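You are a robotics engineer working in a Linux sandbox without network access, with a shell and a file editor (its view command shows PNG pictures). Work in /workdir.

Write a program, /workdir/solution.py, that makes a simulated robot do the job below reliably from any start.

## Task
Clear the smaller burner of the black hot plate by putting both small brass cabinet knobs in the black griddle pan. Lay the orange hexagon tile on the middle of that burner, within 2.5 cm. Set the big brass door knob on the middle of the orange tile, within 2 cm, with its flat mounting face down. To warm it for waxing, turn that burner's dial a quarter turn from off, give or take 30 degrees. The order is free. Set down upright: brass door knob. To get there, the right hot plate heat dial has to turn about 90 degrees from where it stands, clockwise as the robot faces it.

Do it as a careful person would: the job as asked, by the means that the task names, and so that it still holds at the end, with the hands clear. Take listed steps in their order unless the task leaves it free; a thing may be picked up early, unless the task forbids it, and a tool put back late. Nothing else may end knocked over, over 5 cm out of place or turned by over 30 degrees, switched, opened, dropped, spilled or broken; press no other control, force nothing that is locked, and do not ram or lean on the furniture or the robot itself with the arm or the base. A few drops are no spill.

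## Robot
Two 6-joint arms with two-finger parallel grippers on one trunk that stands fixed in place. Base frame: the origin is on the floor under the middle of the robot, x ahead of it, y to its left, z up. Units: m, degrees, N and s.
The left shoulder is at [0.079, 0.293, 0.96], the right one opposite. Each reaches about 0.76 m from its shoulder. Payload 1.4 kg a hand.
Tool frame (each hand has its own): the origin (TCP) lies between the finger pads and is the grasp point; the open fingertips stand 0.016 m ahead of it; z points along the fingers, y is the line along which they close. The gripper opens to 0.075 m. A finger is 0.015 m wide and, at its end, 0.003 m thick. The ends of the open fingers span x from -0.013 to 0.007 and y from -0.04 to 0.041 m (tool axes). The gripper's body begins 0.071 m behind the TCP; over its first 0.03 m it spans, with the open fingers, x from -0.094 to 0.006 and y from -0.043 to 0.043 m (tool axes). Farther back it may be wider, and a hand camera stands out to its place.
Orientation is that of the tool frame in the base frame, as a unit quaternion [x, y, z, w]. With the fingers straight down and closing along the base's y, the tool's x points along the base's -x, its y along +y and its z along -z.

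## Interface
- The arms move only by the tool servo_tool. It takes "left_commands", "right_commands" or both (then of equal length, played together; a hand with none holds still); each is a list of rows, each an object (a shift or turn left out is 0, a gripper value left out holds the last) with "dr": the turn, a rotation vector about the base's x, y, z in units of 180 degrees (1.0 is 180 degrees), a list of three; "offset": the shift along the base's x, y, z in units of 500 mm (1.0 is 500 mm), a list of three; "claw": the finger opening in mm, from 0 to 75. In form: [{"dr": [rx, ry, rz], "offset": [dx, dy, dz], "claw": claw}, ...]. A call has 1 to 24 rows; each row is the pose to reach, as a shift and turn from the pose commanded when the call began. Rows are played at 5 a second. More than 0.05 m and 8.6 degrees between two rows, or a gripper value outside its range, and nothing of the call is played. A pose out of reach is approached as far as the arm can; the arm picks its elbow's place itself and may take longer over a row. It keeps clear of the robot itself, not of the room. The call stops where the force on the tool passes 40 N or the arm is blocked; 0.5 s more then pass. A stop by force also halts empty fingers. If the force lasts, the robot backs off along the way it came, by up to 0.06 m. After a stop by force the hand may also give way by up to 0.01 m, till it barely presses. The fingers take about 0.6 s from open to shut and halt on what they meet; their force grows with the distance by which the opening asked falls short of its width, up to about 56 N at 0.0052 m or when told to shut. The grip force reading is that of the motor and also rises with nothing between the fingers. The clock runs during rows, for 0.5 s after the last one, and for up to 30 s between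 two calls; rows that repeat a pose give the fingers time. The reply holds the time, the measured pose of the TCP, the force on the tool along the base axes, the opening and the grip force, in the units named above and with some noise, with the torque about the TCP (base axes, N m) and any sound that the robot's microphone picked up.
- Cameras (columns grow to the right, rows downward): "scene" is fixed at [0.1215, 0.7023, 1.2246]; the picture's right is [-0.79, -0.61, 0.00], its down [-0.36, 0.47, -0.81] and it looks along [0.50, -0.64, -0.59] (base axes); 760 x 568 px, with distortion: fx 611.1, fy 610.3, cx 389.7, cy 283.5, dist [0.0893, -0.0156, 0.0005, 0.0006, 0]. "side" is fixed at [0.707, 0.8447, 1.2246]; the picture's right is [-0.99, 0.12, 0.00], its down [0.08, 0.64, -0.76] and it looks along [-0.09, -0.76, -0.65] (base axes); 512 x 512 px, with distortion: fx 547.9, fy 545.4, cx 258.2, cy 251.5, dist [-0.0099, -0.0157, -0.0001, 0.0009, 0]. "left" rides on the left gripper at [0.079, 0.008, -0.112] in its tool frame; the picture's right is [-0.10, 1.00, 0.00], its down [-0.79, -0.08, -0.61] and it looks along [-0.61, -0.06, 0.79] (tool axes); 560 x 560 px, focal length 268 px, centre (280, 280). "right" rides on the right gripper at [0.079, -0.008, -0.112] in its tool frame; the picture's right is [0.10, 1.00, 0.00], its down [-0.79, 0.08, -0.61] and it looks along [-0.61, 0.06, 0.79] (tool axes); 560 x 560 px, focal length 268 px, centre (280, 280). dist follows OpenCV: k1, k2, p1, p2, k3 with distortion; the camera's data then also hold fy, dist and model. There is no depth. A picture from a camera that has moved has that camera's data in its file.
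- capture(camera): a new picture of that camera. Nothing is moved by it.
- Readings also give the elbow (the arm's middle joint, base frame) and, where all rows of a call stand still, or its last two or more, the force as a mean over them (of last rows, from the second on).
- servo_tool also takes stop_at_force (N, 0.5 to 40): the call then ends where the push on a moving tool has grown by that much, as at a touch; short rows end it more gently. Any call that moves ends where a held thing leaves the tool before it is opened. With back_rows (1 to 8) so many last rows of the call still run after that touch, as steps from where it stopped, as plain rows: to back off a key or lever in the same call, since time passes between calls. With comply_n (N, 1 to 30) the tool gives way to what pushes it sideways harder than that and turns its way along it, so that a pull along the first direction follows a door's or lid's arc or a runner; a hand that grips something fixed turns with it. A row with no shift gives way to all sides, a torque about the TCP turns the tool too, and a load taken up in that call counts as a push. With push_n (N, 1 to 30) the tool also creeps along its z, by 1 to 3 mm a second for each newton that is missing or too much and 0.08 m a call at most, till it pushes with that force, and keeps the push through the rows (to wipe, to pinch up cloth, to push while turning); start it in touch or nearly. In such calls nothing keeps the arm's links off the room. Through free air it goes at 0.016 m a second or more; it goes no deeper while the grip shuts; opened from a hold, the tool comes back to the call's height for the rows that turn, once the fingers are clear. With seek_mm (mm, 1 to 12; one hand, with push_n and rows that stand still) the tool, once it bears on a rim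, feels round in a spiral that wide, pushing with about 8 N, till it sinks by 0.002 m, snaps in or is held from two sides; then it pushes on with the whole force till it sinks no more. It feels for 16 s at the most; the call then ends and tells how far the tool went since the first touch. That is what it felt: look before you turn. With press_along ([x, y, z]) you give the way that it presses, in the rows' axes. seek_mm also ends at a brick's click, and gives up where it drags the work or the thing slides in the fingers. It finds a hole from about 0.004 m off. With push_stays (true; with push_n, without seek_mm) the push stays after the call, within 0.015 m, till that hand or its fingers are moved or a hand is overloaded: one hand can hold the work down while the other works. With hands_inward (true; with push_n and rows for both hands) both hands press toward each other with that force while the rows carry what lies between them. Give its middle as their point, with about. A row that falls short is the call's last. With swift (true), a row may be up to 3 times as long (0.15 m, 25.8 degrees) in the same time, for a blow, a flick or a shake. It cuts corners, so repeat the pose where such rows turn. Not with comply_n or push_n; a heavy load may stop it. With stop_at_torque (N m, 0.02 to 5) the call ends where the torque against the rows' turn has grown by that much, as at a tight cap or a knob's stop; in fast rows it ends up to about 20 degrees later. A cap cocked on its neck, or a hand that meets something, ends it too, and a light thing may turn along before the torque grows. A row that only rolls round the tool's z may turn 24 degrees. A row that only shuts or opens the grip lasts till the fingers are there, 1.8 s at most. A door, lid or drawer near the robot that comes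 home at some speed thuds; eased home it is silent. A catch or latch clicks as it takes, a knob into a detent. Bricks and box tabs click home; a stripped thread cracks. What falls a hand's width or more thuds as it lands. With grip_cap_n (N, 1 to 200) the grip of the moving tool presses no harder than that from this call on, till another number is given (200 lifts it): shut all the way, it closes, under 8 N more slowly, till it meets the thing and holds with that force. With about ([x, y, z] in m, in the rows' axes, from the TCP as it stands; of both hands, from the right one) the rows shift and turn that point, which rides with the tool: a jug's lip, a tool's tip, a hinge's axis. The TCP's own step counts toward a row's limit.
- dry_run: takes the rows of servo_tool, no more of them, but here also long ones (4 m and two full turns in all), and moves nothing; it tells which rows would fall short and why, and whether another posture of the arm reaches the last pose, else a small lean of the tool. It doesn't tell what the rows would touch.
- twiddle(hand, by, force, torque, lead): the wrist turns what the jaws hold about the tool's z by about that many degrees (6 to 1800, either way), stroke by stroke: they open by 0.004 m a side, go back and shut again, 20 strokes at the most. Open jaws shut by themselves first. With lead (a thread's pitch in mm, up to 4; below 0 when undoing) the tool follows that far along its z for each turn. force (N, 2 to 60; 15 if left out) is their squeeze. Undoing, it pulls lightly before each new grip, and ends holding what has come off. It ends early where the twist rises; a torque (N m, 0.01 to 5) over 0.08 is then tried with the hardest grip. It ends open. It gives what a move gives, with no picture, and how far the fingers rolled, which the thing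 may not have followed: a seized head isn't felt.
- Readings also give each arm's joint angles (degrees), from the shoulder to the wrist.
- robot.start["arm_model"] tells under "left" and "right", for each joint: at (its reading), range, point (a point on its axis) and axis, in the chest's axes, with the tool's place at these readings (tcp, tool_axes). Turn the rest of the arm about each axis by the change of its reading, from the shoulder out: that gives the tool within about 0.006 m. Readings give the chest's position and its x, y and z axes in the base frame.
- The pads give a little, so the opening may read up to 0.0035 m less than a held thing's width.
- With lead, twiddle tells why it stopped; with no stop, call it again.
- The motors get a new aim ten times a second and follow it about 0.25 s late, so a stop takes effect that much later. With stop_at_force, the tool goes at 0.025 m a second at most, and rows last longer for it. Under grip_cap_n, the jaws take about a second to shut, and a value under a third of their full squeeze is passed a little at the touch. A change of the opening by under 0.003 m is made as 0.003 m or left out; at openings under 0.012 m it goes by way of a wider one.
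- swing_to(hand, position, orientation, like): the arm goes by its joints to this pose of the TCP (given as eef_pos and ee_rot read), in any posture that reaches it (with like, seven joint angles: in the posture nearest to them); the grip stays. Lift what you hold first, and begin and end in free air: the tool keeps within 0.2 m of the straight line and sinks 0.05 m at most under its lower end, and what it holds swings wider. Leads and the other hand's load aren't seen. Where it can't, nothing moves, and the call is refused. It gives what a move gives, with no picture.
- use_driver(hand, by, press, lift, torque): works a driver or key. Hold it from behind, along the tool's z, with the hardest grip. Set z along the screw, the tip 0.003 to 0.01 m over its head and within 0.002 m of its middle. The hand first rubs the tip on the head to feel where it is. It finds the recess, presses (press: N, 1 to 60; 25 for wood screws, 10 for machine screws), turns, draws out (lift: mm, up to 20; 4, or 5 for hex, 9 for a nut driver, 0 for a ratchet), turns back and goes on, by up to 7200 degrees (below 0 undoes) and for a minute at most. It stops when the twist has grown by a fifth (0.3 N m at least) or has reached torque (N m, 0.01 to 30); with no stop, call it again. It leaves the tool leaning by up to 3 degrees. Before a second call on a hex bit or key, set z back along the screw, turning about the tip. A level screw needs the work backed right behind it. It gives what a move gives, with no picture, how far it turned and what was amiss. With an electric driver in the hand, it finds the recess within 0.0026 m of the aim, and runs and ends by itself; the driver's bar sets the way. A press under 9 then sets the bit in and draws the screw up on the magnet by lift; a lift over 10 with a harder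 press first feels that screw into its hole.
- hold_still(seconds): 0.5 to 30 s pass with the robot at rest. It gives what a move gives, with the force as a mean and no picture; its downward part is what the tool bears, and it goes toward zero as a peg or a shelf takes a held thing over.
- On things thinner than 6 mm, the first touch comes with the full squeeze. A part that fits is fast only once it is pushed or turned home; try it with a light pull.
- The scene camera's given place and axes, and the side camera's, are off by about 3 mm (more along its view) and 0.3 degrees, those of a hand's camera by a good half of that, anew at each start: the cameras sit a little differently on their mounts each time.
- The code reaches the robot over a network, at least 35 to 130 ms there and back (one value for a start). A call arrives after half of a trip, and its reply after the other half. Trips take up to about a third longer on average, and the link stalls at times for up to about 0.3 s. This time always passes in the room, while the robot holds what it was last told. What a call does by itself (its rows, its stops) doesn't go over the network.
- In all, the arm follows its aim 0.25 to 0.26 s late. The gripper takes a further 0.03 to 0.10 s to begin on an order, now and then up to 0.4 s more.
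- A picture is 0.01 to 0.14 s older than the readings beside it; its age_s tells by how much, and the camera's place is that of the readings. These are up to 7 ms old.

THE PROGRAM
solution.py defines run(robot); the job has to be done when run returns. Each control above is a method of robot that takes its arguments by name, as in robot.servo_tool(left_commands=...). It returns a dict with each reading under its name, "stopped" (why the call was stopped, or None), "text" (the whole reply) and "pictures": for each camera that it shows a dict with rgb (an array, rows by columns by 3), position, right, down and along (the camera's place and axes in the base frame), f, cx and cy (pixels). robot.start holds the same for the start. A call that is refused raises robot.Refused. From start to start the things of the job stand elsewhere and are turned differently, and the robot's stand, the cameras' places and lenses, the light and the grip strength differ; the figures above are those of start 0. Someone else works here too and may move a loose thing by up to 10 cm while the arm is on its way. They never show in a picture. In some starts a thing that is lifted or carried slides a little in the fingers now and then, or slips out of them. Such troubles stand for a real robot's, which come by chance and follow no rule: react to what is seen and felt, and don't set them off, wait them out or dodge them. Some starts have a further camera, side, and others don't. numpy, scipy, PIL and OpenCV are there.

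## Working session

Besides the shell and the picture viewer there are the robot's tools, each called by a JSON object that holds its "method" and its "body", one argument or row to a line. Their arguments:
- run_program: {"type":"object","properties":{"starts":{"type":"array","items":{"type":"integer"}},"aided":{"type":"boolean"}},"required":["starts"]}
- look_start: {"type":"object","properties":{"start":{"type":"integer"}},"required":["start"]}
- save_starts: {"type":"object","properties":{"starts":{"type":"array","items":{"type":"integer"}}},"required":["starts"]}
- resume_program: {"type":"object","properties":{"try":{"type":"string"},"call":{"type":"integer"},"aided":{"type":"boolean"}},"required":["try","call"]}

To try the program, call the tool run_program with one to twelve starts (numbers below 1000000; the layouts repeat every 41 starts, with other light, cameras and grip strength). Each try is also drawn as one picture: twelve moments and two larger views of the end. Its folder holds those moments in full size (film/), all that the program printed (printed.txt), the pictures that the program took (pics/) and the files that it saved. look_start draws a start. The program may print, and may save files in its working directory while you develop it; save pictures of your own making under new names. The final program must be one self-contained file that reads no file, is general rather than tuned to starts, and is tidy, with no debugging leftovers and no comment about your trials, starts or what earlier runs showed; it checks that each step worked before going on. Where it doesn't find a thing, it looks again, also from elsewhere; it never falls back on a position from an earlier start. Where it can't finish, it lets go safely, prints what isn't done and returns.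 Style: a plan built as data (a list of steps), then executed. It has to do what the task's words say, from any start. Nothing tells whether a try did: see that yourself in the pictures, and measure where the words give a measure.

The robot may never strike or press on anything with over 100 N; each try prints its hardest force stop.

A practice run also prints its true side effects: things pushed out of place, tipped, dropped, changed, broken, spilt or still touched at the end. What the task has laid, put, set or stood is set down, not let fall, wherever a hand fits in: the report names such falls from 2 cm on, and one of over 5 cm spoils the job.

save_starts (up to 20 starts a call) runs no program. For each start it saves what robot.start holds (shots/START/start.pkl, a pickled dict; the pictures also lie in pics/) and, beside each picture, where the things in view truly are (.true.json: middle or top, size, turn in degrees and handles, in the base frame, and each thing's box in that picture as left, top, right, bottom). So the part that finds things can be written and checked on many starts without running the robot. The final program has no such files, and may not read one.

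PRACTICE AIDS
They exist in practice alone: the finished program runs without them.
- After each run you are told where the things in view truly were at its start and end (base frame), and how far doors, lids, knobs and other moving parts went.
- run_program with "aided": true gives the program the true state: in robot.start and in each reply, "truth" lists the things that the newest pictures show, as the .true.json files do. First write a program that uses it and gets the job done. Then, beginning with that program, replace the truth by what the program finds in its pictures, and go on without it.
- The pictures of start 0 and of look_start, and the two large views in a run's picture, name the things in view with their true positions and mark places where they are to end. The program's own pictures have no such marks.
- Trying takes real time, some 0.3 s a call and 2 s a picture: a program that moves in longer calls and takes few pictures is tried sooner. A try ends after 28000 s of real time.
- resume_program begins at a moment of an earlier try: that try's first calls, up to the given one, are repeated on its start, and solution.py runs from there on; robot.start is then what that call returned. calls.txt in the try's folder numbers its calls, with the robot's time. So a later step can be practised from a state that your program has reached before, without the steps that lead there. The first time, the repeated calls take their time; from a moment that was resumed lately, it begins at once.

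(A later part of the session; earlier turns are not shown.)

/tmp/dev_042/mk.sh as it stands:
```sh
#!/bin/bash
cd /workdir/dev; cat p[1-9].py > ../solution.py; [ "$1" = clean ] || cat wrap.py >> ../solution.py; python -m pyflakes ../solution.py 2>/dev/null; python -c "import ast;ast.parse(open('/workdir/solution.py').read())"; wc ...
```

```bash
cd /workdir/dev && cat mk.sh && ./mk.sh && wc -l p?.py wrap.py ../solution.py && cat wrap.py && ls /workdir
```

```text
#!/bin/bash
cd /workdir/dev; cat p[1-9].py > ../solution.py; [ "$1" = clean ] || cat wrap.py >> ../solution.py
[ "$1" = drop ] && python -c "import sys;print(open('drop.py').read() % sys.argv[1])" "$2" >> ../solution.py
python -c "import ast;ast.parse(open('/workdir/solution.py').read())"; wc -l ../solution.py
1997 ../solution.py
   144 p1.py
   181 p2.py
    79 p3.py
   191 p4.py
   233 p5.py
   189 p6.py
   343 p7.py
   228 p8.py
   311 p9.py
     2 pm.py
    30 pv.py
    98 wrap.py
  1997 ../solution.py
  4026 total


# ---- dev logging
import time as _time
np.set_printoptions(precision=1, suppress=True, linewidth=220)
_T = {}
_NAMES = {"tile": "hexagon floor tile", "door knob": "brass door knob", "first cabinet knob": "cabinet knob", "second cabinet knob": "cabinet knob"}
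class _Proxy:
    def __init__(s, r): s._r = r; s.start = r.start; s.Refused = r.Refused; s.n = 0; s.eat(r.start); s.mend()
    def mend(s):
        if 'scene' in s.start.get('pictures', {}) and 'left' in s.start['pictures']: return
        P = {}
        for c in ('side', 'scene'):
            with suppress(s.Refused): P[c] = s.capture(camera=c)['pictures'][c]
        s.start = dict(s.start, pictures=dict(reversed(P.items())))
    def eat(s, reply):
        seen = {}
        for t in reply.get('truth') or []: seen.setdefault(t['name'], []).append(t)
        for k, v in seen.items():
            if k in ('hexagon floor tile', 'brass door knob', 'cabinet knob', 'finish nail box', 'griddle pan', 'hot plate'):
                for t in v:
                    if not any(np.linalg.norm(np.subtract(t['centre'], o['centre'])) < .0025 for o in _T.get(k, [])):
                        print('      [%d] TRUE' % s.n, k, t['centre'], t.get('yaw'), t.get('tilt'))
            _T[k] = v if len(v) >= len(_T.get(k, [])) else v + [max(_T[k], key=lambda o: np.linalg.norm(np.subtract(o['centre'], v[0]['centre'])))]
    def capture(s, **k): r = s._r.capture(**k); s.n += 1; s.eat(r); return r
    def servo_tool(s, **k):
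        r = s._r.servo_tool(**k); s.n += 1
        odd = [l for l in r['text'].splitlines() if not l.startswith(('clock', 'left_', 'right_', 'chest', 'left joints allow', 'right joints allow', 'stops so far'))]
        if odd:
            side = 'left' if 'left_commands' in k else 'right'
            print('      [%d] TEXT' % s.n, ' | '.join(odd)[:400], r[side + '_joint angles'], r[side + '_eef_pos'])
        return r
    def __getattr__(s, name):
        f = getattr(s._r, name)
        def g(**k):
            r = f(**k); s.n += 1; print('      [%d] %s' % (s.n, name), ' | '.join(l for l in r['text'].splitlines() if not l.startswith(('clock', 'left_', 'right_', 'chest')))[:400]); return r
        return g
def _err(job, thing, middle=None):
    middle = thing.middle if middle is None else middle
    if middle is None: return 'LOST'
    if _NAMES[thing.name] not in _T: return str(job.site.local(middle) * 1e3)
    c = _T['right plate'][0]; R = turn(2, c['yaw'] + 90); loc = [(np.array(t['centre']) - [*c['top'][:2], .44]) @ R for t in _T[_NAMES[thing.name]]]
    e = job.site.local(middle) - loc
    return 'e' + str(e[np.linalg.norm(e, axis=1).argmin()] * 1e3) + ('' if thing.axes is None or thing.axes[2, 2] > .7 else 'FLIP' if thing.axes[2, 2] < -.7 else 'LYING')
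def _hook(cls, name, after):
    f = getattr(cls, name)
    def g(*a, **k):
        r = f(*a, **k); after(r, *a, **k); return r
    setattr(cls, name, g)
def _p(*a): print('   [%d]' % _P.n, *a)
def _desc(m):
    R = m.axes[-1]; return '%s c%.1f h%d p%d i%d' % (m.arm.side, m.cost, round(heading_of(R[:, 2])), round(-np.degrees(np.arcsin(R[2, 2]))), m.index)
def _box(j):
    if not j.box or 'finish nail box' not in _T: return ''
    c = _T['right plate'][0]; b = _T['finish nail box'][0]; e = j.site.local(j.box.centre) - (np.array(b['centre']) - c['top']) @ turn(2, c['yaw'] + 90)
    return 'box %s %d' % (e[:2] * 1e3, (j.box.heading - b['yaw'] + 90) % 180 - 90)
_hook(Worker, 'observe', lambda r, j, v: _p('observe', ' '.join(x.camera[:2] for x in v), ' '.join(t.name[:4] + ' ' + _err(j, t) for t in j.things), _box(j)))
_hook(Worker, 'aim', lambda r, j, t, m: _p('aim', t.name, _err(j, t), 'HIDDEN' * np.isscalar(m.shift), 'shift', m.shift * 1e3, 'off', m.arm.offset))
_hook(Worker, 'travel', lambda r, j, m: _p('travel', _desc(m), 'err', (m.arm.pose()[0] - m.tcps[0]) * 1e3))
_hook(Worker, 'take', lambda r, j, a, t, *x: _p('took', t.name, r[0] * 1e3, 'w', a.opening(), 'err', (a.pose()[0] - a.goal()[0]) * 1e3))
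def _held(r, j, a, t, h, v):
    tcp, tool = a.pose(); _p('held', h[0] * 1e3, '->', r[0] * 1e3, 'turn', spin_between(h[1], r[1]), 'before', _err(j, t, tcp + tool @ h[0]), 'after', _err(j, t, tcp + tool @ r[0]), 'w', a.opening())
_hook(Worker, 'check_hold', _held)
_hook(Worker, 'drag', lambda r, j, t, g, m: _p('dragged', t.name, _err(j, t)))
_hook(Arm, 'settle', lambda r, a, *x, **k: _p('settle', r * 1e3, 'sag', a.sag))
_hook(Arm, 'grip', lambda r, a, *x, **k: _p('grip', np.array(x) * [1e3, 1][:len(x)], a.opening(), 'err', (a.pose()[0] - a.goal()[0]) * 1e3, 'F', a.reading('contact_force')))
_hook(Site, 'survey', lambda r, s, *x: _p('survey', r, s.values[[0, 1, 2]] * 1e3, s.values[3].round(1), 'pan', s.local(s.pose('pan')[:3])[:2] * 1e3, 'corner', s.local(s.pose('counter')[:3])[:2] * 1e3, s.values[21:27], s.values[27:33]))
import pickle as _pk
_cm = View.colour_maps
def _cm2(self, rgb): self.rgb = rgb; return _cm(rgb)
View.colour_maps = _cm2
_U = []
def _upd(r, s, v, afresh=False):
    if r < .3 or afresh: _p('update %.2f' % r, afresh, s.arms[v.camera].offset)
    a = s.arms[v.camera]; k = SLOTS[v.camera]
    _U.append(dict(n=_P.n, side=v.camera, r=r, q=v.joints, off=a.offset.copy(), cov=s.spread[np.ix_(k, k)], sense=a.sense.copy(), load=a.load, values=s.values.copy(), replies={x: {k: w for k, w in b.reply.items() if k not in ('pictures', 'truth', 'arm_model')} for x, b in s.arms.items()})); _pk.dump(_U, open('upd.pkl', 'wb'))
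    im = cv2.resize((255 * (v.rgb / 255.) ** .6 * (.6 + .4 * v.free[..., None])).astype(np.uint8), None, fx=1.5, fy=1.5, interpolation=cv2.INTER_CUBIC)
    P = s.tracer([v])(v, s.values[None])[0, :, :2]
    for u in P[v.sample(v.free, P) > 0]: cv2.circle(im, tuple(((u + .5) * 1.5).astype(int)), 1, (0, 255, 0), -1)
    cv2.imwrite('v%03d.jpg' % _P.n, im[::-1, ::-1, ::-1])
_hook(Site, 'update', _upd)
_pr = plan_route
def plan_route(arm, goal, balls, solids):
    r = _pr(arm, goal, balls, solids); c = balls[len(hand_balls(0)):]
    if (c[:, 3] == .003).all():
        R = np.r_[[arm.sent()], r]; t, a = forward(arm.base, np.concatenate([np.linspace(x, y, 6)[:-1] for x, y in zip(R, R[1:])] + [R[-1:]]))
        P = t[:, None] + c[:, :3] @ np.swapaxes(a, 1, 2); _p('route', len(r), 'over', np.round((P[..., 2].min(1) - support(solids, P.mean(1))) * 1e3).astype(int), 'z', np.round((P[..., 2].min(1) - .44) * 1e3).astype(int))
    return r
_rd = read_dial
def read_dial(*a):
    r = _rd(*a); t = _T.get('right hot plate heat dial'); _p('dial', np.array(r) * [1, 100], t and round(210 - t[0]['now'], 1)); return r
_run = run
def run(robot):
    global _P
    _P = _Proxy(robot); t0 = _time.process_time(); _run(_P); print('cpu', round(_time.process_time() - t0))
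_run1 = run
def run(robot):
    _run1(robot); print(' ' * 2500)
dev
pics
runs
shots
solution.py
start0
```

```bash
cd /workdir/dev && cat p9.py
```

```text
# ---------------------------------------------------------------- the job

OVERHANG_SHARE = 0.68
PUSH_SINKS = (0.001, 0.004, -0.0015, 0.007)
QUARTER_TURN = 90
PLATE_PULL = 0.032


class Job(Worker):
    """The steps of the job, and the checks that tell whether they are done."""

    def __init__(self, robot):
        super().__init__(robot)
        self.nudges = 0
        self.vain_pushes = 0
        self.pushed_from = np.zeros(3)
        self.plate_drawn = 0.0
        self.dial = 0.0

    def in_pan(self, knob):
        return knob.seen() and flat_distance(knob.middle, self.site.pose("pan")[:3]) < PAN_FLOOR_RADIUS

    def knobs_in_pan(self):
        return sum(map(self.in_pan, self.knobs))

    def tile_on_burner(self):
        return self.tile.seen() and flat_distance(self.tile.middle, self.burner()) < BURNER_RADIUS

    def tile_overhangs(self):
        return self.tile_on_burner() or self.tile.seen() and bool(self.scoops())

    def tile_centred(self):
        """The leeway grows toward the job's own when nudging does not help, or once the door knob stands on the tile."""
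        leeway = np.interp(self.nudges + 5 * self.door_knob_on_tile(), [2, 6], [0.012, 0.025])
        return self.tile.seen() and flat_distance(self.tile.middle, self.burner()) < leeway

    def door_knob_on_tile(self, leeway=TILE_CORNER):
        knob = self.door_knob
        return knob.seen() and self.tile.seen() and knob.axes[2, 2] > 0.9 and flat_distance(knob.middle, self.tile.middle) < leeway

    def dial_turned(self):
        return abs(self.dial - QUARTER_TURN) < 15

    def ledges(self):
        """For each edge of what the tile lies on: the way inward, how far the tile stands out and how far it may."""
        solids = [solid for solid in self.supports(self.tile) if len(solid.half) == 2]
        solid = min(solids, key=lambda solid: abs(solid.top - self.tile.base()[2]))
        for inward, half in zip(level(solid.heading + 90 * np.arange(4)), 2 * solid.half):
            extent = -(tile_corners(self.tile.axes) @ inward).min()
            yield inward, extent - half - (self.tile.middle - solid.centre) @ inward, OVERHANG_SHARE * extent

    def scoops(self):
        """The moves that could take the tile where it lies."""
        return possible(plan_scoop, [(arm, self.tile, inward, overhang, self.burner(), self.obstacles(self.tile))
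                                     for inward, overhang, most in self.ledges() if overhang > most - 0.008 for arm in self.arms])

    def free_spots(self, thing):
        """Places for a thing's middle where it could stand for a while."""
        solids, obstacles = self.site.solids(), self.obstacles(thing)
        spots = self.site.point(grid(np.arange(-0.225, 0.06, 0.02), np.arange(-0.165, 0.14, 0.02), [0]))
        spots[:, 2] = support(obstacles, spots)
        spots = spots[np.isin(spots[:, 2], [solids[name].top for name in ("counter", "plate", "burner")])]
        spots = spots[even(obstacles, spots, thing.radius + 0.003)]
        return spots[::len(spots) // 20 + 1] + thing.height / 2 * Z

    def carry(self, thing, grasp, goals):
        """Set a round thing down at one of the goals or where the other arm can take it on; if far off, just nearer."""
        take, put, place = plan_carry(self.arms, grasp, thing.middle, goals, self.free_spots(thing), self.obstacles(thing))
        arm = take.arm
        self.pinch(thing, grasp, take)
        by_its_edge = arm.opening() < 0.88 * 2 * thing.radius and not on_its_side(thing.axes)
        if take.cost > (0.5 if by_its_edge else 4):
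            for move in possible(plan_drag, [(arm, thing, grasp.opening, self.obstacles(thing))]):
                return self.drag(thing, grasp, move)
        held = self.take(arm, thing, grasp, thing.middle + take.shift, thing.axes)
        tool = put.axes[2]
        self.travel(Move(arm, [place + LIFT * Z - tool @ held[0]], [tool], grasp.opening))
        held = self.check_hold(arm, thing, held, [self.look(arm)])
        lowest = (thing.pieces @ (tool @ held[1]).T)[..., 2].min()
        down = place - (thing.height / 2 + lowest) * Z - tool @ held[0]
        arm.glide(down + 0.005 * Z, tool, step=0.005)
        arm.settle(down + 0.005 * Z, tool)
        arm.glide(down - 0.002 * Z, step=0.0015, load=0, learn=False)
        arm.grip(grasp.opening)
        thing.middle, thing.axes = place, tool @ take.axes[2].T @ thing.axes
        self.cargo, thing.disturbed = None, False
        arm.glide(put.tcps[1] + down - put.tcps[2])
        arm.glide(put.tcps[0])

    def too_far(self, knob):
        """Whether the fingertips fall short of a knob on the hot plate, and drawing that nearer would help."""
        def cost(pull):
            shift = -pull * level(self.site.pose("plate")[3])
            solids = [replace(solid, centre=solid.centre + shift) for solid in self.obstacles(knob)]
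            return min(ways_to_hold(arm, KNOB_GRASP, knob.middle[None] + shift, solids)[2].min() for arm in self.arms)

        here, on_plate = cost(0), self.site.solids()["plate"].rim_distance(knob.middle) < 0
        return on_plate and here > AWKWARD and cost(PLATE_PULL) < min(here - 2, BLOCKED)

    def move_knob(self):
        """Take a knob to the pan: the first one to the far side, so that the second need not be lifted over it."""
        waiting = [knob for knob in self.knobs if not self.in_pan(knob)]
        knob = min(needed(*waiting), key=lambda knob: self.site.local(knob.middle)[0])
        if self.plate_drawn < PLATE_PULL / 2 and self.too_far(knob):
            return self.draw_plate()
        pan = self.site.pose("pan")[:3] + (PAN_FLOOR + knob.height / 2) * Z
        goals = [goal for goal in pan + np.r_[circle(0.035, count=8), circle(0.065, count=12)]
                 if all(flat_distance(goal, other.middle) > 0.05 for other in self.knobs if other.seen())]
        nearness = -1 if len(waiting) > 1 else 1
        goals.sort(key=lambda goal: nearness * flat_distance(goal, knob.middle) + 2 * flat_distance(goal, pan))
        self.carry(knob, KNOB_GRASP, goals)

    def push(self, move):
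        """Slide the tile with a planned push; if the last one did not move it, at another height.

        If a finger lands on something on its way down, the push goes just over that.
        """
        self.vain_pushes += flat_distance(self.tile.middle, self.pushed_from) < 0.006
        move.tcps[1:4, 2] -= PUSH_SINKS[self.vain_pushes % len(PUSH_SINKS)]
        arm = move.arm
        self.travel(move)
        self.aim(self.tile, move)
        arm.glide(*move.pose(1))
        arm.settle(*move.pose(1))
        with suppress(Trouble):
            arm.glide(*move.pose(2), step=0.004, learn=False, stop_at_force=25)
        too_high = arm.pose()[0][2] - move.pose(2)[0][2]
        if too_high > 0.005:
            move.tcps[2:5, 2] += too_high + 0.001
            arm.glide(*move.pose(2), learn=False)
        self.pushed_from = self.tile.middle
        arm.glide(*move.pose(3), step=0.003, learn=False)
        self.tile.middle = self.tile.middle + move.slide
        arm.glide(*move.pose(4), step=0.005, learn=False)
        arm.glide(*move.pose(5))

    def draw_tile(self):
        """The tile is too wide for the fingers, so slide it out over the handiest edge of what it lies on."""
        tile, = needed(self.tile)
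        ledges = [(self.arms, tile, inward, most - overhang, most, self.burner(), self.obstacles(tile))
                  for inward, overhang, most in self.ledges() if 0.004 < most - overhang < 0.5]
        self.push(cheapest(possible(plan_draw, ledges), "slide the tile over an edge"))

    def lay_tile(self):
        """Pinch the tile by its faces where it overhangs, and lay it on the burner."""
        tile, = needed(self.tile)
        scoop = cheapest(self.scoops(), "get under the tile")
        arm = scoop.arm
        self.travel(scoop)
        self.aim(tile, scoop)
        arm.glide(*scoop.pose(1))
        arm.settle(*scoop.pose(1))
        arm.glide(*scoop.pose(2), step=0.004)
        arm.settle(*scoop.pose(2), limit=0.01, tries=2)
        arm.glide(*scoop.pose(3), step=0.002, learn=False)
        middle, axes = tilted(tile, scoop.axes[3])
        held = self.take(arm, tile, TILE_GRASP, middle + scoop.shift, axes, scoop.slide)
        self.travel(plan_lay(arm, scoop.axes[3], *held, self.burner(), self.obstacles()))
        held = self.check_hold(arm, tile, held, [self.look(arm)] + self.fixed_views())
        lay = plan_lay(arm, scoop.axes[3], *held, self.burner(), self.obstacles())
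        self.travel(lay)
        arm.settle(*lay.pose(0))
        arm.glide(*lay.pose(1), step=0.004, learn=False)
        arm.glide(*lay.pose(2), step=0.004, claw=lay.opening, load=0, learn=False)
        self.cargo = None
        arm.glide(*lay.pose(3), step=0.004, learn=False)
        arm.glide(*lay.pose(4))

    def centre_tile(self):
        """Nudge the tile toward the burner's middle with the shut fingers."""
        tile, = needed(self.tile)
        if self.door_knob_on_tile():
            return self.carry(self.door_knob, DOOR_KNOB_GRASP, self.free_spots(self.door_knob))
        self.nudges += 1
        miss = flat_distance(self.burner(), tile.middle)
        way, distance = level(heading_of(self.burner() - tile.middle)), min(miss - 0.003, 0.035)
        self.push(plan_nudge(self.arms, tile, way, distance, self.obstacles(tile)))

    def stand_door_knob(self):
        knob, tile = needed(self.door_knob, self.tile)
        if knob.axes[2, 2] < 0.9:
            raise Trouble("the door knob has fallen over")
        self.carry(knob, DOOR_KNOB_GRASP, [tile.middle + (tile.height + knob.height) / 2 * Z])

    def dial_pose(self):
        return self.site.point(DIAL_FOOT), self.site.pose("plate")[3]

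    def look_at_dial(self, arm):
        """Read the dial's angle with a hand's camera; an unclear picture leaves the reckoned angle."""
        view = self.look(arm)
        angle, clearness = read_dial(view, *self.dial_pose())
        if clearness > 0.45:
            self.dial += (angle - self.dial + 110) % 180 - 110

    def grip_dial(self, move):
        """Go to the dial, check with the hand's camera how it stands, and take hold of it."""
        arm, foot, reckoned = move.arm, self.dial_pose()[0], self.dial
        self.travel(move)
        self.look(arm)
        arm.glide(*move.pose(1))
        self.look_at_dial(arm)
        if abs(self.dial - reckoned) > 12:
            raise Trouble("the dial does not stand as reckoned")
        move.shift = self.dial_pose()[0] - foot
        arm.settle(*move.pose(1))
        arm.glide(*move.pose(2), step=0.004, learn=False)
        arm.grip(0, force=30)
        if not 0.004 < arm.opening() < DIAL_WIDTH + 0.006:
            raise Trouble("the fingers did not get hold of the dial")

    def draw_plate(self):
        """Ease the hot plate a little nearer by the dial, and find everything anew."""
        move, _ = plan_turn(self.arms, *self.dial_pose(), 0, self.obstacles())
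        arm, way, burner = move.arm, -level(self.dial_pose()[1]), self.burner()
        self.grip_dial(move)
        arm.grip(0)
        start = arm.pose()[0]
        with suppress(Trouble):
            for _ in range(12):
                if (arm.pose()[0] - start) @ way < PLATE_PULL - self.plate_drawn:
                    arm.glide(arm.goal()[0] + 0.005 * way, step=0.002, learn=False)
            arm.glide(arm.pose()[0], learn=False)
        arm.grip(move.opening)
        arm.glide(arm.goal()[0] + 0.04 * way, step=0.005, learn=False)
        arm.glide(arm.goal()[0] + 0.09 * Z)
        self.park(arm)
        self.survey(0)
        self.plate_drawn += flat_distance(self.burner(), burner)

    def turn_dial(self):
        """Turn the dial by what it lacks, or by half of that where the wrist can't do more."""
        move, stroke = plan_turn(self.arms, *self.dial_pose(), QUARTER_TURN - self.dial, self.obstacles())
        arm = move.arm
        self.grip_dial(move)
        arm.follow(arm.solve(*move.pose(np.s_[3:-1])), learn=False)
        self.dial += stroke
        arm.grip(move.opening)
        arm.glide(*move.pose(-1), step=0.005, learn=False)
        self.look_at_dial(arm)
        arm.glide(arm.goal()[0] + 0.04 * Z)


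def needed(*things):
    """The things that a step can't go on without, provided that their places are known."""
    for thing in things:
        if not thing.seen():
            raise Trouble(f"the {thing.name} is nowhere to be seen")
    return things


@dataclass(frozen=True)
class Step:
    aim: str
    done: callable
    action: callable
    tries: int


PLAN = [
    Step("one cabinet knob in the pan", lambda job: job.knobs_in_pan() > 0, Job.move_knob, 10),
    Step("both cabinet knobs in the pan", lambda job: job.knobs_in_pan() > 1, Job.move_knob, 10),
    Step("the tile drawn over an edge", Job.tile_overhangs, Job.draw_tile, 8),
    Step("the tile on the burner", Job.tile_on_burner, Job.lay_tile, 5),
    Step("the tile on the burner's middle", Job.tile_centred, Job.centre_tile, 7),
    Step("the door knob upright on the tile's middle", lambda job: job.door_knob_on_tile(0.013), Job.stand_door_knob, 10),
    Step("the dial a quarter turn from off", Job.dial_turned, Job.turn_dial, 6),
]


def attempt(action, job, *details):
    """Run an action; if it goes wrong, say so and leave the hand empty and clear."""
    try:
        action(job, *details)
        return True
    except Trouble as trouble:
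        print(f"Trouble: {trouble}")
    try:
        job.let_go()
    except Trouble as trouble:
        print(f"Trouble while letting go: {trouble}")
    return False


def finish(job):
    if job.working:
        job.park(job.working)
    job.observe(job.fixed_views())


def run(robot):
    """Work on the first step of the plan that is not done, look at the result, and so on till all are done."""
    job = Job(robot)
    tries_left = {step: step.tries for step in PLAN}
    if any(attempt(Job.survey, job, aside) for aside in ASIDES):
        went_well = True
        while True:
            attempt(Job.look_around, job, not went_well)
            if all(step.done(job) for step in PLAN):
                attempt(finish, job)
            step = next((step for step in PLAN if not step.done(job)), None)
            if step is None or not tries_left[step]:
                break
            tries_left[step] -= 1
            print(f"Next: {step.aim}")
            went_well = attempt(step.action, job)
    if job.working:
        attempt(finish, job)
    undone = [step.aim for step in PLAN if not step.done(job)]
    print("Not done: " + "; ".join(undone) if undone else "The job is done.")
```

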